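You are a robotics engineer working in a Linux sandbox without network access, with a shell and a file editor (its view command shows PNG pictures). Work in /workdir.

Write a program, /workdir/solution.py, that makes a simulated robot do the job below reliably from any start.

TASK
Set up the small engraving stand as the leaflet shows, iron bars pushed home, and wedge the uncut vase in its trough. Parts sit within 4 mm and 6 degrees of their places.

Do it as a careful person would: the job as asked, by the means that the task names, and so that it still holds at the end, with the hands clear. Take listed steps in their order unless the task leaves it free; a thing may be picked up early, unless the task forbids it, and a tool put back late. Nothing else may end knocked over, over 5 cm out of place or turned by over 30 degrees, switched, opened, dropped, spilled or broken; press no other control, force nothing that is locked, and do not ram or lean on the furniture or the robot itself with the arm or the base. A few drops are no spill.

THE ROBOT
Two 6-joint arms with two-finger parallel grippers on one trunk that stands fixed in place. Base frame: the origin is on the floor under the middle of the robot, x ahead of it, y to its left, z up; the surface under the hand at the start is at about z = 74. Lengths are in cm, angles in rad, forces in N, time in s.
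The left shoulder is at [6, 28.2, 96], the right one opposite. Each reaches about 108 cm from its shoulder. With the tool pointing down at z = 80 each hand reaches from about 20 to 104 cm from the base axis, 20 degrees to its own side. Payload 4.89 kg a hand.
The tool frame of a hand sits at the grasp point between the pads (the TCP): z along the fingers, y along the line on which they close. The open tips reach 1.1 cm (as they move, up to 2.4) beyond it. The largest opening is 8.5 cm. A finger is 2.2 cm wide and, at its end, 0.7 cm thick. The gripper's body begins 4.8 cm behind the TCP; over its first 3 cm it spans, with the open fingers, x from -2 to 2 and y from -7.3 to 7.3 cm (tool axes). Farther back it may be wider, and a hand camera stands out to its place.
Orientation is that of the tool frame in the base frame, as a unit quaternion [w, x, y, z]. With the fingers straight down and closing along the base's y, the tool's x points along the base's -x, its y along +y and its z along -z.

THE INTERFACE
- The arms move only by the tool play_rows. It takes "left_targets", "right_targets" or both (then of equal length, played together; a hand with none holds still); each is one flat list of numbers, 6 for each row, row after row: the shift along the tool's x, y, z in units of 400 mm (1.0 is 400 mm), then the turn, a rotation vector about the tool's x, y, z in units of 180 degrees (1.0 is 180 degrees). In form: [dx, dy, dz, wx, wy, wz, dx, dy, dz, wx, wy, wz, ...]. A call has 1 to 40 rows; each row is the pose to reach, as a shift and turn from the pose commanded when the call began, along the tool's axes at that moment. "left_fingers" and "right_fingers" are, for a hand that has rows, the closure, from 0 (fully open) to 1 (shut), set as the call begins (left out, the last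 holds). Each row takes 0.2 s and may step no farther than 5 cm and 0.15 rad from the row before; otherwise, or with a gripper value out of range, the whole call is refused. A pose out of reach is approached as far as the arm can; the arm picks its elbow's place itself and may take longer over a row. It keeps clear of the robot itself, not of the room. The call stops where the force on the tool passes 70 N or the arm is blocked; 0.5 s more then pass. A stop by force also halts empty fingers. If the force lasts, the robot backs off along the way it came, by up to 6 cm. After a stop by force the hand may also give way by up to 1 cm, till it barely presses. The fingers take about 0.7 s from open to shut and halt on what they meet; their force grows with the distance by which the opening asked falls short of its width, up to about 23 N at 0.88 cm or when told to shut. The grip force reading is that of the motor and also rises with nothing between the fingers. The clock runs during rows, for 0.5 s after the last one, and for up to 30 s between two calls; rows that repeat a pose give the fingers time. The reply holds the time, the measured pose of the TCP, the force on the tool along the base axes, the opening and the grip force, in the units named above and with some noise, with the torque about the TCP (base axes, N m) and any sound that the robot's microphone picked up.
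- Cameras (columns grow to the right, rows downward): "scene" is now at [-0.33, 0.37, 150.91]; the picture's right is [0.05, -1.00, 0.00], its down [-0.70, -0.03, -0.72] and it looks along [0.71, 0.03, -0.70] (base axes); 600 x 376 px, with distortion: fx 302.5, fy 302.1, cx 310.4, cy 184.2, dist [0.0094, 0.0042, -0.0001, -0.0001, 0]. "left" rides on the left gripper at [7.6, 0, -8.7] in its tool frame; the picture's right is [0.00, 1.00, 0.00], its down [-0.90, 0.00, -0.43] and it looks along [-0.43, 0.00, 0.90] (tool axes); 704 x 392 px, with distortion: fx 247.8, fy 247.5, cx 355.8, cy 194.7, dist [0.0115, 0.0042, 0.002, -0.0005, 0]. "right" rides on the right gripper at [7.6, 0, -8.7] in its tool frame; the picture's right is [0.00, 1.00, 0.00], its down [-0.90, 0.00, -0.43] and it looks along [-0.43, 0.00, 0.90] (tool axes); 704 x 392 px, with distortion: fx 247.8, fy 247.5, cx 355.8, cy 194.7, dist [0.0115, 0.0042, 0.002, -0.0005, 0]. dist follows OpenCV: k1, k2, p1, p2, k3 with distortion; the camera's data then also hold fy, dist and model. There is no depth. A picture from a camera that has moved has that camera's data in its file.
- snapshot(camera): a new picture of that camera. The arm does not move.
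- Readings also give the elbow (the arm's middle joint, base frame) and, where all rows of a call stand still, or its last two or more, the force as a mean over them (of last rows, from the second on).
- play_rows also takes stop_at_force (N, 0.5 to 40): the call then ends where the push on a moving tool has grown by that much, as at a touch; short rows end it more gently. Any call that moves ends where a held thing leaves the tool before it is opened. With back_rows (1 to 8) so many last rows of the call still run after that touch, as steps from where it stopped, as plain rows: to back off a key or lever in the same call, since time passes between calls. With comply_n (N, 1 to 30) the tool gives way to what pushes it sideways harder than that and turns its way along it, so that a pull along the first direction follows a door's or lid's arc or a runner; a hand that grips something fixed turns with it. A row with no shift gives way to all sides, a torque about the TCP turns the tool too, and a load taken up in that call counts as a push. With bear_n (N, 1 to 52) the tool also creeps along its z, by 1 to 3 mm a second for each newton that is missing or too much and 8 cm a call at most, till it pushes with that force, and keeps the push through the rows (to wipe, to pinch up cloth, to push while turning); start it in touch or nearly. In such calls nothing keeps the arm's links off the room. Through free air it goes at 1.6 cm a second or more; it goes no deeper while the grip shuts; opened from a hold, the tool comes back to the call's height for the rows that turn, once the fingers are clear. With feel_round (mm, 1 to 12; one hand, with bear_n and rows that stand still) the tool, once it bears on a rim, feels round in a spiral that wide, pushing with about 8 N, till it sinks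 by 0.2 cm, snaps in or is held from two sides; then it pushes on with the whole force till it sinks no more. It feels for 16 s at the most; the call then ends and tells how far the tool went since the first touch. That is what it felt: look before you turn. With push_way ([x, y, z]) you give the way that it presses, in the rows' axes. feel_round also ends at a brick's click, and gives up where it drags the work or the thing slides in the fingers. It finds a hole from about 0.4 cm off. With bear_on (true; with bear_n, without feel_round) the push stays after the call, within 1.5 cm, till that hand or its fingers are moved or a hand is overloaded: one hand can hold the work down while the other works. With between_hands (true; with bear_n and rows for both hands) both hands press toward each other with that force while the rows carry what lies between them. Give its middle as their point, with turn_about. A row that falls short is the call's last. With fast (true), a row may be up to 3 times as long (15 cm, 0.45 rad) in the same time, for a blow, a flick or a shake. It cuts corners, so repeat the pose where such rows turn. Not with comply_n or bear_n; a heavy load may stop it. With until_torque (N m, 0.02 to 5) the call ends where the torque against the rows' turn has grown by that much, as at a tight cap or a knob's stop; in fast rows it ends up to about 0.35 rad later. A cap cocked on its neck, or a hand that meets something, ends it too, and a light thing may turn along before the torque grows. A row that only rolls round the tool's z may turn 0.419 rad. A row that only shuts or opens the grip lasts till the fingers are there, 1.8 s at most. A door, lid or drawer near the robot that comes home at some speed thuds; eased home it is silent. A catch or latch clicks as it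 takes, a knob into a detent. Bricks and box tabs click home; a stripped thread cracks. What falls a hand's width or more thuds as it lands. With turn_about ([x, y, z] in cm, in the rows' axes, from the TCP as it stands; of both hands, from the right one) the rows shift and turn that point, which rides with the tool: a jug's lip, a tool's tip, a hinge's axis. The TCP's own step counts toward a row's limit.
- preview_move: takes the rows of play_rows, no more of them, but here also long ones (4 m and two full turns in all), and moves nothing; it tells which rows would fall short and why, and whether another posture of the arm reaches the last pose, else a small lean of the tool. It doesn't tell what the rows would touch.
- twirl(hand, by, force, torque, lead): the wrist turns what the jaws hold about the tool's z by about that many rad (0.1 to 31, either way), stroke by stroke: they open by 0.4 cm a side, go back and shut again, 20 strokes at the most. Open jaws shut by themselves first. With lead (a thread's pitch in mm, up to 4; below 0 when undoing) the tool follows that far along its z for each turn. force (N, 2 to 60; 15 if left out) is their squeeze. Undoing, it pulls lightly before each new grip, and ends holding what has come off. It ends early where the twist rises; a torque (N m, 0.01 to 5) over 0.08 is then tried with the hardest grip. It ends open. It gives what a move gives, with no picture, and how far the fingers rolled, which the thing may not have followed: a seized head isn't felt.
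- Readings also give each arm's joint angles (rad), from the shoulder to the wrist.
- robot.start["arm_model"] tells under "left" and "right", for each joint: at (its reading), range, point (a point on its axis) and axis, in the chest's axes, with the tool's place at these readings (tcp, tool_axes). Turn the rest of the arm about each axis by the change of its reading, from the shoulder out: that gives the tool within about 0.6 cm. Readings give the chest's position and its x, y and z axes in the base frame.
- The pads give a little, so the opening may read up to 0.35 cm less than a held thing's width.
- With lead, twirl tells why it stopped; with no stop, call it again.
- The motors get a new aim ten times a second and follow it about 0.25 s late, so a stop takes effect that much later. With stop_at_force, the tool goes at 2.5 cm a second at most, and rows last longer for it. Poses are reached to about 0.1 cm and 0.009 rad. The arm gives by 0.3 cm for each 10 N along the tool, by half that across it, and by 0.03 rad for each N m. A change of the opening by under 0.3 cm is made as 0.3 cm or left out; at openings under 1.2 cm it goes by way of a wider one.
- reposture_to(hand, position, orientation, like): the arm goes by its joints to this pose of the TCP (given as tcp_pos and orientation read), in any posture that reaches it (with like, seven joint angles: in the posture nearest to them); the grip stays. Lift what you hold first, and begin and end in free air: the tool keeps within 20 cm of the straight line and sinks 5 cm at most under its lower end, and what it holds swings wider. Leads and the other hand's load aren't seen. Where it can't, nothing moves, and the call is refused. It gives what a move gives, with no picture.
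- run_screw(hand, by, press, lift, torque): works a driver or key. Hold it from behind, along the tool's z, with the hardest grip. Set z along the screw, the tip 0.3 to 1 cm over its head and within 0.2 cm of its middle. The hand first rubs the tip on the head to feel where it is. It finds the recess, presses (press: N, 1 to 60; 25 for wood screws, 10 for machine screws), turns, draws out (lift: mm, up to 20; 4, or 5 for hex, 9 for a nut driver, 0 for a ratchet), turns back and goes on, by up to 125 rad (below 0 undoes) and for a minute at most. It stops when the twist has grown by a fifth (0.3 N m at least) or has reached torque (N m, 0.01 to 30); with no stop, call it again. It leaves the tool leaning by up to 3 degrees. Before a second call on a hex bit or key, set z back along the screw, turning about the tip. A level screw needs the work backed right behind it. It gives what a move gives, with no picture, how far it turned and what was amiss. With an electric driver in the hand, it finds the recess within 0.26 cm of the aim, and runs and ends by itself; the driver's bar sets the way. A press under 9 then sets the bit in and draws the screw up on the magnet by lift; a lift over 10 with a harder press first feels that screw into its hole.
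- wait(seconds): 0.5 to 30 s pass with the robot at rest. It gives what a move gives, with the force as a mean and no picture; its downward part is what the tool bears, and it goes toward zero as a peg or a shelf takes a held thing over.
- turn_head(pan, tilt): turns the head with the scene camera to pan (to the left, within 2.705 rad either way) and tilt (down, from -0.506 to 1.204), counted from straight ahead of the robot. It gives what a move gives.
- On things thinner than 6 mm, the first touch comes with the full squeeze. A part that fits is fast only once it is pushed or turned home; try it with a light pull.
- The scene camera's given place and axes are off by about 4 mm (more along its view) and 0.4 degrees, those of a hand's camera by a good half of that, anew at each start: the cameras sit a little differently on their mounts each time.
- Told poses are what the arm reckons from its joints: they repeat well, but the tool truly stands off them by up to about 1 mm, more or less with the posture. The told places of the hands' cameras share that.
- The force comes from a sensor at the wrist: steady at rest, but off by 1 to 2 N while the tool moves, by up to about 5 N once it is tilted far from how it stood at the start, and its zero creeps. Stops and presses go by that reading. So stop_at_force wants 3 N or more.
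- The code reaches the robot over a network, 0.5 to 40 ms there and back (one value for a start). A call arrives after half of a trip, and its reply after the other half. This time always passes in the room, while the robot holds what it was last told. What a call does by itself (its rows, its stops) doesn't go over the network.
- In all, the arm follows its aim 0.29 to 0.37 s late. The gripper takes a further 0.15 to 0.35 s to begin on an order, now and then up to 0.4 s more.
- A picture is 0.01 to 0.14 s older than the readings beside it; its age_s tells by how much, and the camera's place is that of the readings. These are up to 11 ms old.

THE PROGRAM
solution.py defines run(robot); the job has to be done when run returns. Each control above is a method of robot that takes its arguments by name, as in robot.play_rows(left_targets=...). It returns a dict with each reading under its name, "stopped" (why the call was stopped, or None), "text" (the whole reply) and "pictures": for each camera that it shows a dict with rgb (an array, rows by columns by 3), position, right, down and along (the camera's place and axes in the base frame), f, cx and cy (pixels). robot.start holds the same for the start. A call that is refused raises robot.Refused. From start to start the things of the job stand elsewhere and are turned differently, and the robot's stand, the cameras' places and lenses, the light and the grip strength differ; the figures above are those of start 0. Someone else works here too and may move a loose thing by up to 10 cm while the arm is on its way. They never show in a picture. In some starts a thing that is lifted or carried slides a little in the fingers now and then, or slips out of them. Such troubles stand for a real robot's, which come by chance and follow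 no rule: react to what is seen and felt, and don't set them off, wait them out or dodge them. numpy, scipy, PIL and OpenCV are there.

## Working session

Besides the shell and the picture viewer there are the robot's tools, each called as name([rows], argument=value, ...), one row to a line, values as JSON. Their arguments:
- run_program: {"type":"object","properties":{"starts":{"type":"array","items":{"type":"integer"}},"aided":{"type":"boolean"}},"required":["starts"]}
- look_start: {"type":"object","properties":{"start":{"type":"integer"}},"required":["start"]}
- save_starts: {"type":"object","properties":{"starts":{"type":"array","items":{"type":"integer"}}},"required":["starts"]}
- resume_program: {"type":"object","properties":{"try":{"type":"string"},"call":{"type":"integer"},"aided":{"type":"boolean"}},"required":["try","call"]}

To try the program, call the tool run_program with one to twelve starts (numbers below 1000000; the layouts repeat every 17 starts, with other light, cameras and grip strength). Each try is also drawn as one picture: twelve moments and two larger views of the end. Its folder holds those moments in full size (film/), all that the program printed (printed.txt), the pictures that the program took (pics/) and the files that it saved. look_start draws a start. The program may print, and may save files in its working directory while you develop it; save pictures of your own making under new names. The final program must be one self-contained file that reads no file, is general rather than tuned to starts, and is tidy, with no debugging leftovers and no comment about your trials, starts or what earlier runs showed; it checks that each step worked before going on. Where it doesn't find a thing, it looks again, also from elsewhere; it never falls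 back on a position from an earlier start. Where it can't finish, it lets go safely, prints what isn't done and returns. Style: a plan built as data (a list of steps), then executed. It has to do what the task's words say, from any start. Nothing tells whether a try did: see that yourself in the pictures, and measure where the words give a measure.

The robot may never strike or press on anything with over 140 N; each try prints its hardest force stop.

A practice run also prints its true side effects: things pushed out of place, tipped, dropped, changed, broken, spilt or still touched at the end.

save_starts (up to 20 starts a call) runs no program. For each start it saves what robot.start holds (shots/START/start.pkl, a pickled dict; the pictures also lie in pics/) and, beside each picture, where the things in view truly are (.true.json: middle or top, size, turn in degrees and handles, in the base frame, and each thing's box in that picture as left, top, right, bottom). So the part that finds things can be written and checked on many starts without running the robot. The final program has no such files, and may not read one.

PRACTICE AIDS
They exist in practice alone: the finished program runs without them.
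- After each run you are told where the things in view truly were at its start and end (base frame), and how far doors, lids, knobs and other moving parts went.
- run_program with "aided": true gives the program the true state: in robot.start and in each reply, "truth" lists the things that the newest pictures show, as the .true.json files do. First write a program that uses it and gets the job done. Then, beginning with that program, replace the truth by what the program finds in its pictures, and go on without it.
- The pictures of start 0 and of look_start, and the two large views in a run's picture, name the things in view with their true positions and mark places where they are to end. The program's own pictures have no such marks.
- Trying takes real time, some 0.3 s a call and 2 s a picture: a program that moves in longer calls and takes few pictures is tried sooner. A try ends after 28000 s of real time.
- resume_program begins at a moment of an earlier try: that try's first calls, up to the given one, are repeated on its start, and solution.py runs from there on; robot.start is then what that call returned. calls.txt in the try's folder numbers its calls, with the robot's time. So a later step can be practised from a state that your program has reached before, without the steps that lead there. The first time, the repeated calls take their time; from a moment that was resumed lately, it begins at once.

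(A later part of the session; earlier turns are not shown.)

```bash
cd /workdir && cat src/c_views.py src/d_arms.py
```

```text
# ---------------------------------------------------------------- pictures

CONTRAST = np.array([[1 / 3, 1 / 3, 1 / 3], [3, -3, 0], [1, 1, -2]], np.float32)

# Mean and spread of log brightness, log red/green and log green/blue, all relative to the table.
MATERIALS = {
    "table": ((0.0, 0.0, 0.0), (0.3, 0.011, 0.016)),
    "shade": ((-0.8, -0.003, 0.012), (0.4, 0.018, 0.028)),
    "white": ((0.38, 0.028, -0.015), (0.13, 0.013, 0.028)),
    "beige": ((-0.25, 0.078, 0.055), (0.4, 0.014, 0.024)),
    "iron": ((-0.45, 0.038, 0.005), (0.28, 0.013, 0.02)),
    "walnut": ((-0.6, 0.175, 0.15), (0.38, 0.024, 0.036)),
    "pine": ((-0.05, 0.2, 0.25), (0.3, 0.025, 0.035)),
    "red": ((-0.45, 0.44, 0.15), (0.35, 0.07, 0.07)),
    "gold": ((-0.5, 0.17, 0.48), (0.45, 0.07, 0.13)),
    "black": ((-1.25, 0.03, 0.08), (0.25, 0.06, 0.07)),
}
MATERIAL = {name: index for index, name in enumerate(MATERIALS)}
OTHER_COLOURS = 0.3
# What else a material may look like, by gloss, grain, print or shadow.
MAY_LOOK_LIKE = {
    "table": {"shade": 1, "white": 0.7, "black": 0.4, "iron": 0.15},
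    "white": {"beige": 0.6, "walnut": 0.5, "pine": 0.5, "iron": 0.4, "black": 0.4, "red": 0.4, "table": 0.1},
    "beige": {"black": 0.5, "iron": 0.3, "walnut": 0.1},
    "iron": {"white": 0.5, "black": 0.4, "beige": 0.1, "shade": 0.5},
    "walnut": {"pine": 0.55, "black": 0.5, "gold": 0.4, "other": 0.4},
    "pine": {"walnut": 0.55, "gold": 0.5, "other": 0.4},
    "red": {"walnut": 0.1, "black": 0.1},
    "gold": {"pine": 0.6, "other": 0.5, "walnut": 0.4, "white": 0.3, "black": 0.2},
    "black": {"iron": 0.7, "other": 0.7, "gold": 0.4, "white": 0.5, "beige": 0.4, "walnut": 0.4, "pine": 0.3, "shade": 0.3},
}
LIKENESS = np.array([[1 if look == name else MAY_LOOK_LIKE.get(name, {}).get(look, 0) for look in [*MATERIALS, "other"]]
                     for name in MATERIALS], np.float32)


def materials_of(colours):
    """The chance of each material, and last of anything else, for colours given in units of the table's."""
    red, green, blue = np.moveaxis(np.log(colours + 0.1), -1, 0)
    features = (red + green + blue) / 3, red - green, green - blue
    odds = []
    for means, spreads in MATERIALS.values():
        distance = sum(((f - mean) / spread) ** 2 for f, mean, spread in zip(features, means, spreads))
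        odds.append(((1 + distance / 7) ** 5 * float(16 * np.prod(spreads))) ** -1)
    odds = np.stack(odds + [np.full_like(red, OTHER_COLOURS)], -1)
    return odds / odds.sum(-1, keepdims=True)


def camera_pose(picture):
    axes = np.array([picture[key] for key in ("right", "down", "along")], float).T
    return make_pose(Rotation.from_matrix(axes).as_matrix(), picture["position"])


class Camera:
    """What has been learnt about a camera: how it truly sits on its mount, and the colour it gives the table."""

    def __init__(self, name):
        self.name, self.mount, self.white = name, np.eye(4), None


class View:
    """A picture freed of lens distortion, with its camera's pose and the pixels that the robot leaves clear."""

    def __init__(self, camera, picture, robot_hulls):
        self.camera, self.robot_hulls, self.slip = camera, robot_hulls, np.eye(4)
        self.told = camera_pose(picture)
        self.lens = np.array([[picture["f"], 0, picture["cx"]],
                              [0, picture.get("fy", picture["f"]), picture["cy"]], [0, 0, 1]], float)
        self.size = picture["rgb"].shape[1::-1]
        columns, rows = cv2.initUndistortRectifyMap(self.lens, np.array(picture.get("dist", [0] * 5), float),
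                                                    None, self.lens, self.size, cv2.CV_32FC1)
        self.rgb = cv2.remap(np.ascontiguousarray(picture["rgb"]), columns, rows, cv2.INTER_CUBIC,
                             borderMode=cv2.BORDER_REPLICATE)
        self.framed = (columns > 3) & (columns < self.size[0] - 4) & (rows > 3) & (rows < self.size[1] - 4)
        self.refresh()

    def refresh(self):
        self.locate()
        self.clear = self.framed & ~self.cover(self.robot_hulls, 4)

    def locate(self):
        self.pose = self.told @ self.camera.mount @ self.slip
        self.eye = self.pose[:3, 3]

    def project(self, points):
        """Pixels and depths of points."""
        local = (points - self.eye) @ self.pose[:3, :3]
        depth = np.maximum(local[..., 2], 0.05)
        return local[..., :2] / depth[..., None] * self.lens.diagonal()[:2] + self.lens[:2, 2], depth

    def cover(self, hulls, border=0):
        """The pixels covered by some convex point sets."""
        mask = np.zeros(self.size[::-1], np.uint8)
        for points in hulls:
            pixels, depth = self.project(points)
            if depth.max() > 1:
                hull = cv2.convexHull(np.round(8 * pixels.clip(-3e4, 3e4)).astype(np.int32))
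                cv2.fillConvexPoly(mask, hull, 1, shift=3)
        return cv2.dilate(mask, np.ones((2 * border + 1,) * 2, np.uint8)) > 0

    def shows(self, points):
        pixels, depth = self.project(points)
        column, row = np.moveaxis(np.round(pixels).clip(0, np.subtract(self.size, 1)).astype(int), -1, 0)
        return self.clear[row, column] & (depth > 3)

    def table_colours(self):
        """The pixels at a spread of points on the table."""
        points = grid(np.arange(58, 96, 1.5), np.arange(-56, 56, 1.5), [TABLE]).reshape(-1, 3)
        column, row = self.project(points[self.shows(points)])[0].round().astype(int).T
        return self.rgb[row, column]

    def colours(self, pixels):
        """The colours at an array of pixel rows, in units of the table's."""
        columns, rows = np.moveaxis(pixels.astype(np.float32), -1, 0)
        return cv2.remap(self.smooth, columns, rows, cv2.INTER_LINEAR, borderMode=cv2.BORDER_REPLICATE)

    @cached_property
    def smooth(self):
        return cv2.GaussianBlur(self.rgb / self.camera.white, (0, 0), 0.7)

    @cached_property
    def evidence(self):
        """How well each pixel suits each material, from 0 to 255."""
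        return (materials_of(self.smooth) @ (255 * LIKENESS.T)).astype(np.uint8)

    def suits(self, material, where=np.s_[:]):
        """How well pixels suit the materials that a rendering gives them."""
        return np.take_along_axis(self.evidence[where], material[where][..., None], -1)[..., 0] / np.float32(255)

    def render(self, bodies):
        """The depth of the nearest of the bodies at each pixel, and its material."""
        depth, material = np.full(self.size[::-1], 1e3, np.float32), np.zeros(self.size[::-1], np.uint8)
        for body in bodies:
            solid, local = body.shape.solid, inverse(body.pose) @ self.pose
            pixels, depths = self.project(body.corners)
            for i, name in enumerate(body.shape.materials):
                (left, top), (right, bottom) = np.clip([pixels[i].min(0), pixels[i].max(0) + 1], 0, self.size).astype(int)
                if left < right and top < bottom and depths[i].max() > 1:
                    planes = (solid.normals[i] @ local[:3, :3] @ np.linalg.inv(self.lens)).astype(np.float32)[..., None, None]
                    rows, columns = np.ogrid[top:bottom, left:right]
                    slopes = planes[:, 0] * columns.astype(np.float32) + (planes[:, 1] * rows.astype(np.float32) + planes[:, 2])
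                    meets = (solid.offsets[i] - solid.normals[i] @ local[:3, 3]).astype(np.float32)[:, None, None] / (slopes + 1e-9)
                    enter, leave = np.where(slopes < 0, meets, 0).max(0), np.where(slopes < 0, 1e3, meets).min(0)
                    window = np.s_[top:bottom, left:right]
                    hit = (enter < leave) & (enter < depth[window] + 0.01)
                    depth[window][hit], material[window][hit] = enter[hit], MATERIAL[name]
        return depth, material


def balance(views):
    """Takes the commonest colour on the table as each camera's white."""
    for camera in {view.camera for view in views}:
        logs = np.log(np.concatenate([v.table_colours() for v in views if v.camera is camera]) + 1.0)
        level = logs.mean(1, keepdims=True)
        tints = (logs - level)[level[:, 0] > np.median(level) - 0.3]
        tint = np.median(tints, 0)
        for width in (0.05, 0.03, 0.02, 0.02):
            tint = np.average(tints, 0, np.exp(-0.5 * ((tints - tint) ** 2).sum(1) / width ** 2) + 1e-9)
        plain = np.linalg.norm(logs - level - tint, axis=1) < 0.04
        camera.white = np.exp(tint + np.median(level[plain])).astype(np.float32)


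# ---------------------------------------------------------------- fitting shapes to edges


@dataclass(eq=False)
class Body:
    """A thing in the room. Its state is fixed, loose, held or seated."""
    kind: str
    pose: np.ndarray
    state: str = "loose"

    @property
    def shape(self):
        return SHAPES[self.kind]

    @property
    def corners(self):
        return place(self.pose, self.shape.solid.corners)

    @property
    def position(self):
        return self.pose[:3, 3]


def solid_of(bodies):
    return Solid(np.concatenate([np.zeros((0, 8, 3))] + [body.corners for body in bodies]))


class Edges:
    """A body's outline in one view, with the picture's edge strength on a short line across each of its points."""

    def __init__(self, body, view, others, reach):
        points, tangents, across, contour = body.shape.outline(place(inverse(body.pose), view.eye[None])[0])
        points, tangents, across = place(body.pose, points), tangents @ body.pose[:3, :3].T, across @ body.pose[:3, :3].T
        seen = view.shows(points)
        seen[seen] = ~others.hides(points[seen] + 0.5 * unit(view.eye - points[seen]), view.eye)
        self.body, self.view, self.points, self.contour = body, view, points[seen], contour[seen]
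        self.count = len(self.points)
        if not self.count:
            return
        pixels, depth = view.project(self.points)
        along = view.project(self.points + 0.15 * tangents[seen])[0] - pixels
        normal = unit(along)[:, ::-1] * (1, -1)
        normal *= np.sign(dot(normal, view.project(self.points + 0.15 * across[seen])[0] - pixels))[:, None]
        self.slope = np.stack([dot(normal, view.project(self.points + 0.01 * axis)[0] - pixels) / 0.01
                               for axis in (X, Y, Z)], 1)
        self.reach = int(np.clip(reach * view.lens[0, 0] / depth.mean(), 3, 45))
        steps = np.arange(-self.reach - 2, self.reach + 3)[:, None] * normal[:, None]
        lines = np.concatenate([(pixels + side * along)[:, None] + steps for side in (-1, 0, 1)])
        colours = view.colours(lines).reshape(3, self.count, -1, 3).mean(0)
        tones = colours @ CONTRAST.T
        level = (tones[:, 2:, 0] + tones[:, :-2, 0]) / 2
        self.strength = np.linalg.norm(tones[:, 2:] - tones[:, :-2], axis=2) / (level + 0.3)
        self.offsets = np.arange(-self.reach - 1, self.reach + 2)
        own = materials_of(colours) @ LIKENESS[[MATERIAL[name] for name in body.shape.materials]].max(0)
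        own = np.pad(ndimage.uniform_filter1d(own, 2, axis=1), ((0, 0), (1, 2)), "edge")
        inner, outer = own[:, :-5], own[:, 5:]
        self.fitting = np.where(self.contour[:, None], 0.1 + inner * (0.9 - 0.5 * outer), 0.1 + 0.4 * np.minimum(inner, outer))

    def motion(self, centre):
        """Pixels by which each point moves across its edge for a step about a centre."""
        return np.c_[self.slope, np.cross(self.points - centre, self.slope)]

    def match(self, expected, width):
        """The offset of the likeliest edge near the expected one for each point, and how much to trust it."""
        before, here, after = self.strength[:, :-2], self.strength[:, 1:-1], self.strength[:, 2:]
        peak = (here > before) & (here >= after)
        offsets = self.offsets[1:-1] + 0.5 * (before - after) / np.minimum(before - 2 * here + after, -1e-6) * peak
        trust = peak * self.fitting[:, 1:-1] * here ** 2 / (here ** 2 + 0.1 ** 2)
        likely = trust * np.sqrt(here) / (1 + ((offsets - expected[:, None]) / width) ** 2) ** 2
        best = np.arange(self.count), likely.argmax(1)
        found = offsets[best]
        return found, trust[best] / (1 + ((found - expected) / width) ** 2) ** 2

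    def score(self, shifts):
        """How well the outline lies on edges of the picture, for a stack of shifts of its points."""
        merit = self.fitting * self.strength / (self.strength + 0.25)
        merit = np.pad(merit, ((0, 0), (1, 1)), constant_values=0.3 * merit.mean())
        index = np.clip(np.round(shifts).astype(int) + self.reach + 2, 0, merit.shape[1] - 1)
        return merit[np.arange(self.count), index].sum(-1)


def freedom(across=1.0, up=1.0, tilt=10.0, yaw=10.0):
    """A basis of the steps that a body is expected to make, in cm and degrees."""
    return np.diag([across, across, up, *np.radians([tilt, tilt, yaw])])


def gather(body, views, bodies, reach):
    others = solid_of([b for b in bodies if b is not body])
    return [edges for edges in (Edges(body, view, others, reach) for view in views) if edges.count > 3]


def snap(body, basis, views, bodies):
    """Moves a body within its freedom to where its outline best meets the edges, however far they lie."""
    reach = 2 * (np.abs(basis[:3]).sum(1).max() + 0.5 * body.shape.radius * np.abs(basis[3:]).sum(1).max())
    found = gather(body, views, bodies, reach)
    if found:
        motions, count = [edges.motion(body.position) @ basis for edges in found], sum(edges.count for edges in found)
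        step, _ = climb(lambda steps: sum(edges.score(steps @ motion.T) for edges, motion in zip(found, motions))
                        / count - 0.003 * (steps ** 2).sum(1), basis.shape[1])
        body.pose = nudged(body.pose, basis @ step)


def adjust(freedoms, views, bodies, widths=(2.0, 1.2, 0.8), calibrate=False, slack=0.03):
    """Moves bodies within their freedoms, the views a little and perhaps the cameras' mounts, till edges agree."""
    starts = {body: body.pose for body in freedoms}
    cameras = list({view.camera: None for view in views}) if calibrate else []
    things = list(freedoms) + views + cameras
    slot = {thing: slice(6 * i, 6 * i + 6) for i, thing in enumerate(things)}
    bases = {**freedoms, **{view: freedom(slack, slack, 1.3 * slack, 1.3 * slack) for view in views},
             **{camera: freedom(0.25, 0.25, 0.25, 0.25) for camera in cameras}}
    state = np.zeros(6 * len(things))
    for camera in cameras:
        state[slot[camera]] = np.linalg.solve(bases[camera], difference(camera.mount, np.eye(4)))
    for width in widths:
        terms = []
        for edges in (e for body in freedoms for e in gather(body, views, bodies, 0.35 * width)):
            body, view = edges.body, edges.view
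            own = -(edges.motion(view.eye).reshape(-1, 2, 3) @ view.pose[:3, :3]).reshape(-1, 6)
            movers = [(body, edges.motion(body.position)), (view, own)] + [(view.camera, own)] * calibrate
            terms.append((edges, np.r_[tuple(slot[thing] for thing, _ in movers)],
                          np.hstack([motion @ bases[thing] for thing, motion in movers])))
        step = np.zeros_like(state)
        for _ in range(4):
            normal, pull = np.eye(len(state)), -state.copy()
            for edges, index, motion in terms:
                found, trust = edges.match(motion @ step[index], width)
                weighted = motion.T * trust / 1.2 ** 2
                normal[np.ix_(index, index)] += weighted @ motion
                pull[index] += weighted @ found
            step = np.linalg.solve(normal, pull)
        state += step
        for body in freedoms:
            body.pose = nudged(starts[body], bases[body] @ state[slot[body]])
        for camera in cameras:
            camera.mount = nudged(np.eye(4), bases[camera] @ state[slot[camera]])
        for view in views:
            view.slip = nudged(np.eye(4), bases[view] @ state[slot[view]])
            view.locate()


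def agreement(body, views, bodies):
    """The share of the body's visible outline that lies on fitting edges, and how many points that outline has."""
    found = gather(body, views, bodies, 0.3)
    trust = sum(edges.match(np.zeros(edges.count), 1.5)[1].sum() for edges in found)
    count = sum(edges.count for edges in found)
    return trust / max(count, 1), count


# ---------------------------------------------------------------- the arms

POINTING_DOWN = turn(Y, 180)
PALM = [block(2.0, 3.75, (-7.7, -4.8), top_y=2.6), block((-5.9, -3.0), 1.6, (-12.3, -8.2))]
HAND_BALLS = np.array([(0, 0, -9.5, 4.3), (0, 0, -13.5, 4.5), (0, 0, -18, 4.6), (8, 0, -9.5, 2.4), (5, 0, -11, 2.2)])
FINGER_BALLS = np.array([(0, side * y, z, radius) for side in (1, -1) for y, z, radius in ((3.5, -5, 3.6), (2.5, 0, 3))])


def tip_reach(gap):
    """How far the finger tips stand beyond the TCP at an opening."""
    return np.sqrt(5.714 ** 2 - (3.758 - (8.5 - gap) / 2) ** 2) - 3.205


def finger_blocks(gap):
    """Pads, fingers, knuckles and links of the gripper, in the tool frame."""
    pad, tip = gap / 2, tip_reach(gap)
    side = [block(1.1, (pad, pad + 1.35), (tip - 0.7, tip), top_y=(pad, pad + 0.7)),
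            block(1.1, (pad, pad + 1.35), (tip - 3.0, tip - 0.7)),
            block(1.6, (pad, pad + 3.2), (tip - 4.2, tip - 3.0), 1.1, (pad, pad + 1.35)),
            block(1.9, (1.0, 7.3), (-9.1, tip - 4.2), 1.6, (pad, pad + 3.2))]
    return side + [corners * (1, -1, 1) for corners in side]


@cache
def gripper_points(gap):
    blocks = finger_blocks(gap)
    return np.r_[surface_points(blocks[:2] + blocks[4:6], 1.0), surface_points(blocks[2:4] + blocks[6:] + PALM, 2.0)]


def place_balls(poses, balls):
    centres = place(poses, balls[:, :3])
    return np.concatenate([centres, np.broadcast_to(balls[:, 3:], centres.shape[:-1] + (1,))], -1)


def ball_gap(first, second):
    """The least distance between two sets of balls."""
    first, second = first[..., :, None, :], second[..., None, :, :]
    return (np.linalg.norm(first[..., :3] - second[..., :3], axis=-1) - first[..., 3] - second[..., 3]).min((-1, -2))


class Arm:
    """The build of one six-joint arm. Poses and joint angles may come in stacks."""

    def __init__(self, name, start):
        model = start["arm_model"][name]
        points, axes = np.array(model["point"]), np.array(model["axis"])
        self.name, self.sense = name, np.sign(axes[0, 2])
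        self.limits = np.delete(model["range"], 2, 0) + (0.1, -0.1)
        self.limits[2, 0], self.limits[4] = 0.3, np.radians((25, 155))
        self.shoulder = np.array(start["chest position"]) + (*points[0, :2], points[1, 2])
        self.upper = np.linalg.norm(np.cross(points[3] - points[1], axes[1]))
        self.fore = np.linalg.norm(np.cross(points[4] - points[3], axes[1]))
        self.offset = (points[5] - points[0]) @ axes[1]
        self.wrist = abs((points[6] - points[5]) @ axes[5])
        self.hand = abs((model["tcp"] - points[5]) @ axes[6])

    def orientation(self, joints):
        swing, lift, bend, pitch, lean, roll = np.moveaxis(joints, -1, 0)
        return (spin(Z, self.sense * swing) @ spin(Y, lift + bend - pitch)
                @ spin(X, self.sense * (np.pi / 2 - lean)) @ spin(Z, -self.sense * roll) @ POINTING_DOWN[:3, :3])

    def joints(self, poses):
        """Joint angles, elbow up, for tool poses; not a number where the arm does not reach."""
        wrist = poses[..., :3, 3] - self.hand * poses[..., :3, 2] - self.shoulder
        span = np.maximum(np.hypot(wrist[..., 0], wrist[..., 1]), 20)
        swing = np.arctan2(wrist[..., 1], wrist[..., 0]) - np.arcsin(self.offset / span)
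        tool = spin(Z, -swing) @ poses[..., :3, :3]
        pitch = np.arctan2(-tool[..., 0, 2], -tool[..., 2, 2])
        lean = np.arcsin(np.clip(tool[..., 1, 2], -1, 1))
        out = np.sqrt(span ** 2 - self.offset ** 2) - self.wrist * np.cos(pitch)
        up = wrist[..., 2] + self.wrist * np.sin(pitch)
        cosine = (out ** 2 + up ** 2 - self.upper ** 2 - self.fore ** 2) / (2 * self.upper * self.fore)
        bend = np.arccos(np.clip(cosine, -1, 1))
        lift = np.arctan2(out, up) - np.arctan2(self.fore * np.sin(bend), self.upper + self.fore * cosine)
        rest = spin(X, -lean) @ spin(Y, -pitch) @ tool @ POINTING_DOWN[:3, :3]
        roll = np.arctan2(rest[..., 1, 0], rest[..., 0, 0])
        joints = np.stack([self.sense * swing, lift, bend, lift + bend - pitch,
                           np.pi / 2 - self.sense * lean, -self.sense * roll], -1)
        within = ((joints > self.limits[:, 0]) & (joints < self.limits[:, 1])).all(-1) & (span > 25)
        return np.where(within[..., None], joints, np.nan)

    def balls(self, joints):
        """The links from the shoulder to the wrist as balls (x, y, z, radius)."""
        frame = spin(Z, self.sense * joints[..., 0])
        def pointing(angle):
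            return frame[..., 0] * np.sin(angle)[..., None] + frame[..., 2] * np.cos(angle)[..., None]
        inward = self.offset * frame[..., 1]
        elbow = self.shoulder + self.upper * pointing(joints[..., 1])
        first = elbow + self.fore * pointing(joints[..., 1] + joints[..., 2])
        last = first + inward + self.wrist * pointing(joints[..., 1] + joints[..., 2] - joints[..., 3] + np.pi / 2)
        links = [(self.shoulder + inward, elbow + inward, 6, 7.0), (elbow, first, 7, 6.0),
                 (first, first + inward, 3, 6.5), (first + inward, last, 2, 6.5)]
        centres = np.concatenate([np.linspace(a, b, count, axis=-2) for a, b, count, _ in links], -2)
        radii = np.concatenate([[radius] * count for _, _, count, radius in links])
        return np.concatenate([centres, np.broadcast_to(radii[:, None], centres.shape[:-1] + (1,))], -1)

    def sweep(self, poses):
        """The balls of the arm, the wrist and the fingers in all those of some tool poses that it reaches."""
        balls = np.concatenate([self.balls(self.joints(poses)), place_balls(poses, np.r_[HAND_BALLS, FINGER_BALLS])], -2)
        return balls[~np.isnan(balls).any(-1)]

    def line(self, start, end, step, straight=True):
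        """Rows from one pose to another. The wrist turns as its joints would, and the TCP goes straight or as they would."""
        a, b = self.joints(start), self.joints(end)
        distance, angle = apart(start, end)
        known, count = not np.isnan(a + b).any(), int(max(distance / step, angle / 7.5)) + 1
        while True:
            shares = np.arange(count + 1)[:, None] / count
            rows, joints = nudged(start, shares * difference(end, start)), a + shares * (b - a)
            if known and (angle > 20 or not straight):
                rows[:, :3, :3] = self.orientation(joints)
            if known and not straight:
                rows[:, :3, 3] = self.balls(joints)[:, -1, :3] + self.hand * rows[:, :3, 2]
            steps = inverse(rows[:-1]) @ rows[1:]
            if (Rotation.from_matrix(steps[:, :3, :3]).magnitude().max() < 0.135
                    and np.linalg.norm(steps[:, :3, 3], axis=1).max() < 1.01 * step):
                return rows[1:]
            count += 1 + count // 4


class Hand(Arm):
    """An arm with its gripper, its camera and its latest readings. The grip is the tool's pose in its load's frame."""

    def __init__(self, name, start):
        super().__init__(name, start)
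        self.camera, self.load, self.grip, self.width = Camera(name), None, None, None
        self.attempt, self.failures = None, []
        self.read(start)
        self.camera_place = inverse(self.pose) @ camera_pose(start["pictures"][name])
        self.rest = shift(34, 42 if name == "left" else -38, 114) @ POINTING_DOWN

    def read(self, reply):
        w, x, y, z = reply[f"{self.name}_orientation"]
        self.pose = make_pose(Rotation.from_quat([x, y, z, w]).as_matrix(), reply[f"{self.name}_tcp_pos"])
        self.gap, self.angles = reply[f"{self.name}_finger_gap"], np.delete(reply[f"{self.name}_joint angles"], 2)
        self.force = np.r_[reply[f"{self.name}_ft_force"], reply[f"{self.name}_wrist_torque"]]  #D
        if self.load:
            self.load.pose = self.pose @ inverse(self.grip)

    def gripper(self):
        """The blocks of the gripper as it stands."""
        return place(self.pose, np.array(finger_blocks(self.gap) + PALM))

    def bulk(self):
        """The balls of the arm and the wrist as they stand."""
        return np.r_[self.balls(self.angles), place_balls(self.pose, HAND_BALLS)]
```

```bash
cd /workdir && cat src/e_finding.py src/f_planning.py
```

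```text
# ---------------------------------------------------------------- finding things

STANDING = ("base", "leaflet")
ANY_TURNS = make_pose(Rotation.random(500, random_state=0).as_matrix())
OCCLUDING = [MATERIAL[name] for name in ("walnut", "pine", "red")]


def upright(direction):
    """The smallest turn that points a direction straight down."""
    axis = np.cross(direction, -Z)
    return make_pose(spin(unit(axis) if axis @ axis > 1e-9 else X, np.arccos(np.clip(-direction[2], -1, 1))))


def gap_between(shape, a, b):
    """The largest distance between matching points of a shape in two poses, whichever twin suits best."""
    if isinstance(shape, Lathed):
        return np.linalg.norm(place(a, shape.ends) - place(b, shape.ends), axis=-1).max(-1)
    corners = shape.solid.corners.reshape(-1, 3)
    return np.min([np.linalg.norm(place(a, corners) - place(b @ twin, corners), axis=-1).max(-1)
                   for twin in shape.twins], 0)


class Votes:
    """For each cell of a region, how well all views agree that it holds a given material that is not yet explained."""

    def __init__(self, materials, views, backdrops, low, high, cell):
        self.low, self.cell = np.array(low, float), cell
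        self.size = np.ceil(np.subtract(high, low) / cell).astype(int) + 1
        self.materials = sorted(set(materials))
        sums = np.zeros((*self.size[::-1], len(self.materials)), np.float32)
        counts = np.zeros(self.size[::-1], np.float32)
        for view, (depth, material) in zip(views, backdrops):
            explained = np.where(depth < 999, view.suits(material), 0)[..., None]
            own = view.evidence[..., [MATERIAL[name] for name in self.materials]] / np.float32(255)
            in_front = view.evidence[..., OCCLUDING].max(2, keepdims=True) / np.float32(255)
            votes = np.log(0.04 + np.maximum(own * (1 - 0.6 * explained), 0.4 * in_front * (1 - explained)))
            image = np.dstack([votes, np.where(view.clear, np.minimum(depth, 200), 0)]).astype(np.float32)
            to_pixels = view.lens @ inverse(view.pose)[:3]
            for level in range(self.size[2]):
                plane = np.c_[to_pixels[:, :2] * cell, to_pixels @ np.r_[self.low + level * cell * Z, 1]]
                flat = cv2.warpPerspective(image, plane, tuple(self.size[:2].tolist()),
                                           flags=cv2.WARP_INVERSE_MAP | cv2.INTER_NEAREST)
                distance = plane[2, 0] * np.arange(self.size[0]) + plane[2, 1] * np.arange(self.size[1])[:, None] + plane[2, 2]
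                seen = (distance > 3) & (distance < flat[..., -1] + 0.3)
                sums[level] += flat[..., :-1] * seen[..., None]
                counts[level] += seen
        self.cells = np.moveaxis(np.exp((sums - 0.6) / (counts[..., None] + 0.3)), -1, 0).copy()
        self.cells[:, 0] = self.cells[:, :, [0, -1]] = self.cells[..., [0, -1]] = 0
        self.any = self.cells.max(0)

    def rate(self, shape, poses):
        """How well the shape fills the voted cells, and leaves those around it, in each of some poses."""
        def read(cells, points):
            where = (place(poses, points) - self.low) / self.cell
            return ndimage.map_coordinates(cells, np.moveaxis(where, -1, 0)[::-1], order=1)
        inside, materials, outside = shape.template
        filled = [read(cells, inside[materials == name]).mean(-1) * np.mean(materials == name) ** 0.5
                  for name, cells in zip(self.materials, self.cells) if name in materials]
        weight = sum(np.mean(materials == name) ** 0.5 for name in self.materials)
        sunk = np.maximum(TABLE - 0.1 - place(poses, shape.solid.corners.reshape(-1, 3))[..., 2].min(-1), 0)
        return sum(filled) / weight - 0.5 * read(self.any, outside).mean(-1) - 0.3 * sunk

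    def poses(self, shape, turns, count=40):
        """The best places for the shape in each of some orientations, with their ratings."""
        inside, materials, outside = shape.template
        anchor = inside[np.linalg.norm(inside - inside.mean(0), axis=1).argmin()]
        strides = np.array([1, self.size[0], self.size[0] * self.size[1]])
        starts = np.flatnonzero(self.any > 0.35)
        starts = starts[::1 + len(starts) // 20000]
        layers = np.array([self.materials.index(name) for name in materials]) * self.any.size
        found = []
        for rotation in turns:
            steps = np.round(place(rotation, np.r_[inside, outside] - anchor) / self.cell).astype(int) @ strides
            cells = starts[np.argsort(-self.any.take(starts + steps[:10, None], mode="clip").sum(0))[:400]]
            filled = cells + steps[:len(inside), None]
            filled = self.cells.take(filled + layers[:, None], mode="clip") * (filled > 0) * (filled < self.any.size)
            rating = filled.mean(0) - 0.5 * self.any.take(cells + steps[len(inside):, None], mode="clip").mean(0)
            best = cells[np.argsort(-rating)[:count]]
            where = np.c_[np.unravel_index(best, self.any.shape)[::-1]] * self.cell + self.low
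            found.append(moved(rotation, where - rotation[:3, :3] @ anchor))
        poses = np.concatenate(found)
        return poses, np.concatenate([self.rate(shape, poses[i:i + 2000]) for i in range(0, len(poses), 2000)])


def resting_turns(shape, yaws=None):
    step = min(12.0, 40 / shape.radius)
    yaws = np.arange(0, 360, step) if yaws is None else np.arange(*yaws, step)
    turns = []
    for rest in shape.rests:
        for rotation in turn(Z, yaws) @ upright(rest):
            if not turns or gap_between(shape, np.array(turns), rotation).min() > 0.25:
                turns.append(rotation)
    return np.array(turns)


def lowest(body):
    return body.corners[..., 2].min()


def settle(body, bodies):
    """Lays a body exactly on the table if it all but rests there or has nothing to lean on, and tells whether it did."""
    if isinstance(body.shape, Lathed):
        down = -body.pose[2, :2]
        body.pose = body.pose @ make_pose(spin(Z, np.arctan2(down[0], -down[1])))
        return False
    downs = place(body.pose @ body.shape.twins, body.shape.rests).reshape(-1, 3) - body.position
    down = downs[downs[:, 2].argmin()]
    alone = solid_of([b for b in bodies if b is not body]).distance(place(body.pose, body.shape.points)).min() > 0.4
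    resting = down[2] < -np.cos(np.radians(4)) and lowest(body) < TABLE + 0.25
    if not (alone or resting or body.kind in STANDING):
        return False
    body.pose = make_pose(upright(down)[:3, :3] @ body.pose[:3, :3], body.position)
    body.pose = moved(body.pose, (TABLE - lowest(body)) * Z)
    return True


def refine(body, views, bodies, loose=1.0):
    """Fits a roughly placed body to the views."""
    tilt = loose * min(6.0, 25 / body.shape.radius)
    if body.kind not in STANDING:
        snap(body, freedom(0.3 * loose, 0.3 * loose, tilt, tilt), views, bodies)
        adjust({body: freedom(0.5, 0.5, 5, 5)}, views, bodies, (1.5, 1.0))
    if settle(body, bodies):
        snap(body, freedom(0.3 * loose, 0, 0, tilt), views, bodies)
        adjust({body: freedom(0.5, 0, 0, 5)}, views, bodies, (1.5, 1.0))


def marks(body, views, bodies):
    """How many more points of a body's outline lie on edges than would by chance."""
    share, count = agreement(body, views, bodies)
    return (share - 0.2) * count


def unflip(body, views, bodies):
    """Turns a body over if its finer marks show that it lies the other way."""
    rivals = [Body(body.kind, body.pose @ flip) for flip in [np.eye(4), *body.shape.flips]]
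    if len(rivals) > 1:
        doubt = 0.002 * agreement(body, views, bodies)[1]
        body.pose = max(rivals, key=lambda rival: marks(rival, views, bodies)
                        - doubt * rival.pose[2, :3] @ rival.shape.rests[0]).pose


def supported(poses, points, bodies, reach):
    """Whether, in each of some poses, any of some points are within reach of the table or of a body."""
    props, points = solid_of([body for body in bodies if body.kind != "leaflet"]), place(poses, points)
    return np.minimum(points[..., 2] - TABLE, props.distance(points, reach)).min(-1) < reach


def coverage(body, views, backdrops):
    """How well the body's pixels suit it, the area in cm2 by which it explains more than the backdrop, and its area."""
    support = gain = area = 0.0
    for view, (known_depth, known_material) in zip(views, backdrops):
        depth, material = view.render([body])
        front = (depth < known_depth) & view.clear
        new, old = view.suits(material, front), view.suits(known_material, front)
        patch = (depth[front] / view.lens[0, 0]) ** 2
        support, area = support + new @ patch, area + patch.sum()
        gain += np.log((new + 0.1) / (old + 0.1)) @ patch / np.log(11)
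    return support / max(area, 1e-6), gain, area


def convincing(support, edges):
    return support > 0.5 and edges > 0.2 and support + edges > 0.85


def search(kind, count, views, known, low, high, cell=0.4, turns=None):
    """Finds up to count more bodies of a kind between two corners of space; a doubtful find gives way to a better one."""
    shape, found, gains, plain = SHAPES[kind], [], {}, 0
    backdrops = [view.render(known) for view in views]
    votes = Votes(shape.materials, views, backdrops, low, high, cell)
    poses, ratings = votes.poses(shape, resting_turns(shape) if turns is None else turns)
    poses = poses[np.argsort(-ratings)]
    poses = poses[supported(poses, shape.template[0][:30], known, 2.5)]
    for _ in range(count + 3):
        taken = solid_of(known + found)
        poses = poses[(taken.distance(place(poses, shape.template[0][:30]), 0.1) < 0).mean(1) < 0.15] if len(poses) else poses
        if plain == count or not len(poses):
            break
        near = np.linalg.norm(poses[:, :3, 3] - poses[0, :3, 3], axis=1) < 0.5 * shape.radius
        rivals, poses, trials = poses[near], poses[~near], []
        while len(rivals) and len(trials) < 6:
            body = Body(kind, rivals[0])
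            rivals = rivals[gap_between(shape, rivals, body.pose) > 1.0 + 0.15 * shape.radius]
            basis = freedom(cell, cell, 50 / shape.radius, 30 / shape.radius)
            step, rating = climb(lambda steps: votes.rate(shape, nudged(body.pose, steps @ basis))
                                 - 0.004 * (steps ** 2).sum(1), 6, 4, 100)
            body.pose = nudged(body.pose, basis @ step)
            if all(gap_between(shape, body.pose, other.pose) > 0.7 for *_, other in trials):
                refine(body, views, known + found, cell / 0.4)
                support, gain, area = coverage(body, views, backdrops)
                edges, _ = agreement(body, views, known + found)
                trials.append((gain, area, support, edges, rating, body))
            else:
                trials.append(trials[-1])
        area = max(1e-6, max(t[1] for t in trials))
        gain, own_area, support, edges, rating, body = max(trials, key=lambda t: t[0] / area + t[3])
        VLOG(kind, [np.round([t[0] / area, *t[2:5]], 2).tolist() for t in dict.fromkeys(trials)], body.position)  #D
        if gain > 0 and convincing(support, edges) and supported(body.pose, shape.points, known + found, 0.9):
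            unflip(body, views, known + found)
            found.append(body)
            gains[body], plain = gain, plain + (gain > 0.2 * own_area and support + edges > 1.05)
            backdrops = [view.render(known + found) for view in views]
    return sorted(found, key=gains.get, reverse=True)[:count]


# ---------------------------------------------------------------- planning

# The table, the wall, the partition and the show vases, as they stand about the fixed base board.
FURNITURE = np.array([block((-22, 50), (-65, 160), (-10, -0.25)), block((-150, 60), (-90, -68), (-40, 150)),
                      block((47, 70), 160, (-40, 150)), block((32, 48), (47, 110), (0, 42))])
LEAFLET_FOLD = block((-9.6, 9.7), 21, (0, 26.5), top_x=(-0.2, 0.5))
CLUTTER = block((30, 130), 100, (TABLE, TABLE + 12))
BACK_OFF = 7.0
DEPTHS = (-0.4, 0.5, 1.0, 1.8)

# For each kind of part: the axis that the fingers close along, the width there, the middles of the grips, and a penalty.
GRIPS = {
    "leg": [(axis, 2.8, [(0, 0, 2.4), (0, 0, 1.0), (0, 0, -0.5)], 0) for axis in (X, Y)],
    "bearer": [(X, 3.2, [(0, 0, -1.3)], 0), (X, 3.2, [(0, 4.5, 0.5), (0, -4.5, 0.5)], 2),
               (Z, 5.4, [(0, 4.7, 0), (0, -4.7, 0)], 2)],
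    "plank": [(Y, 5.6, [(0, 0, 0.7)], 0), (Y, 5.6, [(2.5, 0, 0.7), (-2.5, 0, 0.7)], 1.5), (Z, 4.2, [(0, 0, 0)], 1)],
    "bar": [(spin(Z, roll) @ X, 1.0, [(0, 0, -2.3)], abs(roll)) for roll in (0, 0.2, -0.2, 0.4, -0.4)]
           + [(X, 1.0, [(0, 0, -5.8), (0, 0, 0.5), (0, 0, 3.5)], 2), (X, 1.0, [(0, 0, -7.5), (0, 0, 6.5)], 5)],
    "cleat": [(X, 2.4, [(0, 0, 1.0), (0, 0, 2.1)], 0), (Y, 4.8, [(0, 0, 1.0), (0, 0, 2.1)], 0.3)],
    "wedge": [(Y, 2.8, [(-0.2, 0, 1.0), (-0.1, 0, 2.2), (0, 0, 3.0), (0, 0, 3.7)], 0),
              (unit(X - Z / 14), 2.7, [(-0.15, 0, 2.2), (-0.05, 0, 3.6)], 3)],
    "vase": [(spin(Z, roll) @ X, 5.0, [(0, 0, -2.2)], abs(roll)) for roll in (0, 0.35, -0.35)] + [(X, 5.6, [(0, 0, 1.0)], 5)],
}


@cache
def grips_of(kind):
    """The tool's poses in a part's frame that grip it, with their widths and with costs for a poor hold."""
    shape, tools, widths, costs = SHAPES[kind], [], [], []
    for axis, width, middles, penalty in GRIPS[kind]:
        side = unit(np.cross(axis, Z if abs(axis[2]) < 0.5 else X))
        frames = np.concatenate([make_pose(np.c_[side, sign * axis, np.cross(side, sign * axis)]) @ turn(Y, np.arange(0, 360, 10))
                                 for sign in (1, -1)])
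        poses = np.concatenate([moved(frames, middle) @ shift(z=depth - tip_reach(width)) for middle in middles for depth in DEPTHS])
        shallow = isinstance(shape, Lathed) * np.tile(np.repeat(1.5 / np.abs(DEPTHS), len(frames)), len(middles))
        pads = grid(np.linspace(-0.9, 0.9, 4), [-width / 2, width / 2], tip_reach(width) - np.arange(0.1, 3.7, 0.25))
        touching = shape.solid.distance(place(poses, pads.swapaxes(0, 1).reshape(-1, 3))) < 0.1
        area = touching.reshape(len(poses), 2, -1).sum(2).min(1) * 0.55 * 0.25
        points = gripper_points(width + 1)
        free = np.minimum(shape.solid.distance(place(poses, points)).min(1) - 0.35,
                          (shape.solid.distance(place(poses, HAND_BALLS[:, :3]), 6) - HAND_BALLS[:, 3]).min(1) - 0.8)
        good = (free > 0) & (area > 0.9)
        tools, widths = tools + [poses[good]], widths + [np.full(good.sum(), width)]
        costs.append(penalty + 5 / area[good] + shallow[good])
    tools, widths, costs = map(np.concatenate, (tools, widths, costs))
    return tools, widths, costs - costs.min()


def tightness(clearance):
    return np.where(clearance > 0.25, 0.6 / (np.abs(clearance) + 0.1), np.inf)


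class Space:
    """What a hand has to keep clear of: some blocks, and the other arm as balls."""

    def __init__(self, hand, blocks, other_arm):
        self.hand, self.solid, self.other_arm = hand, Solid(blocks), other_arm

    def cluttered(self):
        """This space without the layer above the table in which a loose thing may stand."""
        return Space(self.hand, np.r_[self.solid.corners, [CLUTTER]], self.other_arm)

    def clearance(self, tools, gaps, load=None):
        """How far the arm, the hand and the points of its load stay from it all, in each of some tool poses."""
        joints, result = self.hand.joints(tools), np.full(len(tools), -9.0)
        gaps = np.broadcast_to(np.round(gaps, 1), len(tools))
        for gap in np.unique(gaps):
            rows = np.flatnonzero((gaps == gap) & ~np.isnan(joints[:, 0]))
            links, wrist = self.hand.balls(joints[rows]), place_balls(tools[rows], HAND_BALLS)
            balls, fingers = np.concatenate([links[:, 3:], wrist], 1), place_balls(tools[rows], FINGER_BALLS)
            points = gripper_points(gap) if load is None else np.r_[gripper_points(gap), load]
            result[rows] = np.min([(self.solid.distance(balls[..., :3], 11) - balls[..., 3]).min(1) - 0.5,
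                                   self.solid.distance(place(tools[rows], points)).min(1),
                                   ball_gap(np.concatenate([balls, fingers], 1), self.other_arm),
                                   10 * (ball_gap(np.concatenate([wrist[:, 3:], fingers], 1), links[:, :13]) + 1.5)], 0)
        return result

    def awkwardness(self, tools):
        """A cost for tool poses that lean, that bring joints near their limits, or that are like one that failed."""
        joints = self.hand.joints(tools)
        margins = np.minimum(joints - self.hand.limits[:, 0], self.hand.limits[:, 1] - joints)
        lean = np.arccos(np.clip(-tools[:, 2, 2], -1, 1))
        across = np.maximum(-np.sign(self.hand.shoulder[1]) * tools[:, 1, 3], 0)
        cost = 2 * np.exp(-margins / 0.15).sum(1) + 1.5 * lean ** 2 + 0.0015 * across ** 2
        for failed in self.hand.failures:
            cost += 3 * (np.abs(tools - failed) < (0.4, 0.4, 0.4, 2.5)).all((1, 2))
        return np.where(np.isnan(cost) | (lean > 1.65), np.inf, cost)

    def sweep(self, tools, stages, allowed):
        """The least clearance over stages, each a function from tool poses and their indices to poses and openings."""
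        result = np.where(allowed, 3.0, -9.0)
        for stage in stages:
            rows = np.flatnonzero(result > 0.25)
            result[rows] = np.minimum(result[rows], self.clearance(*stage(tools[rows], rows)))
        return result

    def taking(self, tools, widths):
        """The cost of gripping something in each of some tool poses, and the opening to come with."""
        cost, choices = self.awkwardness(tools), []
        closed = self.sweep(tools, [lambda poses, rows: (poses, widths[rows])], cost < np.inf)
        for spare in (1.0, 0.5):
            gaps = np.minimum(widths + 2 * spare, 8.5)
            stages = [lambda poses, rows, back=back: (poses @ shift(z=-back), gaps[rows]) for back in (0, 2, 4.5, BACK_OFF)]
            choices.append(tightness(np.minimum(closed, self.sweep(tools, stages, closed > 0.25))) + 0.5 / spare)
        return cost + np.min(choices, 0), np.minimum(widths + np.where(np.argmin(choices, 0), 1, 2), 8.5)

    def putting(self, tools, widths, lead):
        """The cost of bringing something along the offsets in lead to each of some tool poses, and of letting go."""
        cost = self.awkwardness(tools)
        stages = [lambda poses, rows, back=back: (poses @ shift(z=-back), widths[rows] + 1) for back in (0, 3, BACK_OFF)]
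        stages += [lambda poses, rows, offset=offset: (moved(poses, offset), widths[rows]) for offset in lead]
        return cost + tightness(self.sweep(tools, stages, cost < np.inf) - 0.1)

    def ways_up(self, pose, gap, load=None):
        """Rows that rise from a pose without nearing anything, each to a height from which the hand may travel."""
        inward, ways, free = unit((self.hand.shoulder - pose[:3, 3]) * (1, 1, 0)), [], self.cluttered()
        for penalty, direction in ((0, Z), (6, Z + 0.6 * inward), (8, Z - pose[:3, 2]), (12, inward)):
            rows = moved(pose, np.arange(0, 42, 2.0)[:, None] * unit(direction))
            clearance = self.clearance(rows, gap, load)
            safe = np.minimum.accumulate(clearance[1:]) > min(0.6, clearance[0] - 0.15)
            tops = np.flatnonzero(np.r_[True, safe] & (free.clearance(rows, gap, load) > 2))
            ways += [(2 * top + penalty, rows[:top + 1]) for top in tops[::2]]
        return ways

    def route(self, end, gap, load=None, step=4.0):
        """Rows up from where the hand is, and rows on across and down to a pose, as low as is safe; None if there are none."""
        free, ups, downs = self.cluttered(), self.ways_up(self.hand.pose, self.hand.gap, load), self.ways_up(end, gap, load)
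        pairs = sorted(itertools.product(ups, downs), key=lambda pair: pair[0][0] + pair[1][0])
        pairs = [pairs[i] for i in np.unique(np.geomspace(1, len(pairs), 40).astype(int)) - 1] if pairs else []
        middle = moved(self.hand.rest, (14, -0.4 * self.hand.rest[1, 3], 0))
        for vias, straight in itertools.product(([], [middle]), (True, False)):
            for (_, up), (_, down) in pairs:
                corners = [up[-1], *vias, down[-1]]
                across = np.concatenate([self.hand.line(a, b, step, straight) for a, b in zip(corners, corners[1:])])
                if all(free.clearance(across, width, load).min() > 1.9 for width in {gap, self.hand.gap}):
                    return up[1:], np.concatenate([across, down[-1:], down[::-1]])
        return None

    def first_clear(self, tools, costs):
        """Those of some tool poses that stand well clear of everything, cheapest first."""
        order, free = np.argsort(costs)[:np.isfinite(costs).sum()], self.cluttered()
        for i in range(0, len(order), 150):
            rows = order[i:i + 150]
            for row in rows[free.clearance(tools[rows], self.hand.gap) > 2.5]:
                yield costs[row], tools[row]

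    def vantages(self, points, screens, worth):
        """Tool poses from which the hand's camera sees some points past screens; worth rates the directions."""
        middle = points.mean(0)
        reach = max(21, 8 + 1.4 * np.linalg.norm(points - middle, axis=1).max())
        frames = (turn(Z, np.arange(0, 360, 20))[:, None] @ turn(Y, [115, 130, 145, 165])).reshape(-1, 4, 4)
        frames = np.concatenate([moved(frames, middle) @ shift(z=-distance) for distance in (reach, reach + 7)])
        seen = np.array([~screens.hides(points + 0.3 * unit(eye - points), eye) for eye in frames[:, :3, 3]])
        merit = worth(frames[:, :3, 2]) * reach / np.linalg.norm(frames[:, :3, 3] - middle, axis=1)
        aims = (turn(Z, np.arange(0, 360, 45))[:, None] @ turn(Y, [0, 25, -25]) @ turn(X, -15)).reshape(-1, 4, 4)
        cameras = frames[:, None] @ aims
        local = place(inverse(cameras), points)
        framed = (np.abs(local[..., 0]) < 1.15 * local[..., 2]) & (np.abs(local[..., 1] / local[..., 2] + 0.28) < 0.42)
        merit = ((framed & seen[:, None]).mean(2) * merit[:, None]).ravel()
        tools = cameras.reshape(-1, 4, 4) @ inverse(self.hand.camera_place)
        return self.first_clear(tools, np.where(merit > 0.15 * merit.max(), 0.3 * self.awkwardness(tools) - 6 * merit, np.inf))


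@dataclass
class Move:
    """A way to take a part, seen as one of its twins, to a goal."""
    cost: float = np.inf
    hand: Hand = None
    part: Body = None
    twin: np.ndarray = None
    grip: np.ndarray = None
    width: float = None
    opening: float = None
    goal: np.ndarray = None


def cheapest(moves):
    return min(moves, key=lambda move: move.cost, default=Move())


def goal_costs(space, kind, goal, lead):
    """The cost of each grip on a kind of part for putting it at a goal."""
    grips, widths, costs = grips_of(kind)
    return costs + space.putting(goal @ grips, widths, lead)


def best_move(space, part, goal, lead, costs, batch=250):
    """The cheapest move of a part to a goal, given what each grip costs there."""
    grips, widths, _ = grips_of(part.kind)
    twin, grip = grid(range(len(part.shape.twins)), np.flatnonzero(costs < np.inf)).reshape(-1, 2).T.astype(int)
    tools = part.pose @ part.shape.twins[twin] @ grips[grip]
    guess = costs[grip] + space.awkwardness(tools)
    order, best = np.argsort(guess)[:np.isfinite(guess).sum()], Move()
    for rows in np.split(order, range(batch, len(order), batch)):
        if not len(rows) or guess[rows[0]] + 0.7 > best.cost:
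            break
        taking, openings = space.taking(tools[rows], widths[grip[rows]])
        totals = taking + costs[grip[rows]]
        for i in np.argsort(totals)[:min(8, np.sum(totals < best.cost))]:
            tool, chosen = tools[rows[i]], grip[rows[i]]
            load = place(inverse(grips[chosen]), part.shape.points)
            if (space.ways_up(tool, widths[chosen], load) and space.ways_up(tool @ shift(z=-BACK_OFF), openings[i])
                    and space.ways_up(moved(goal, lead[0]) @ grips[chosen], widths[chosen], load)):
                best = Move(totals[i], space.hand, part, part.shape.twins[twin[rows[i]]], grips[chosen], widths[chosen],
                            openings[i], goal)
                break
    return best
```

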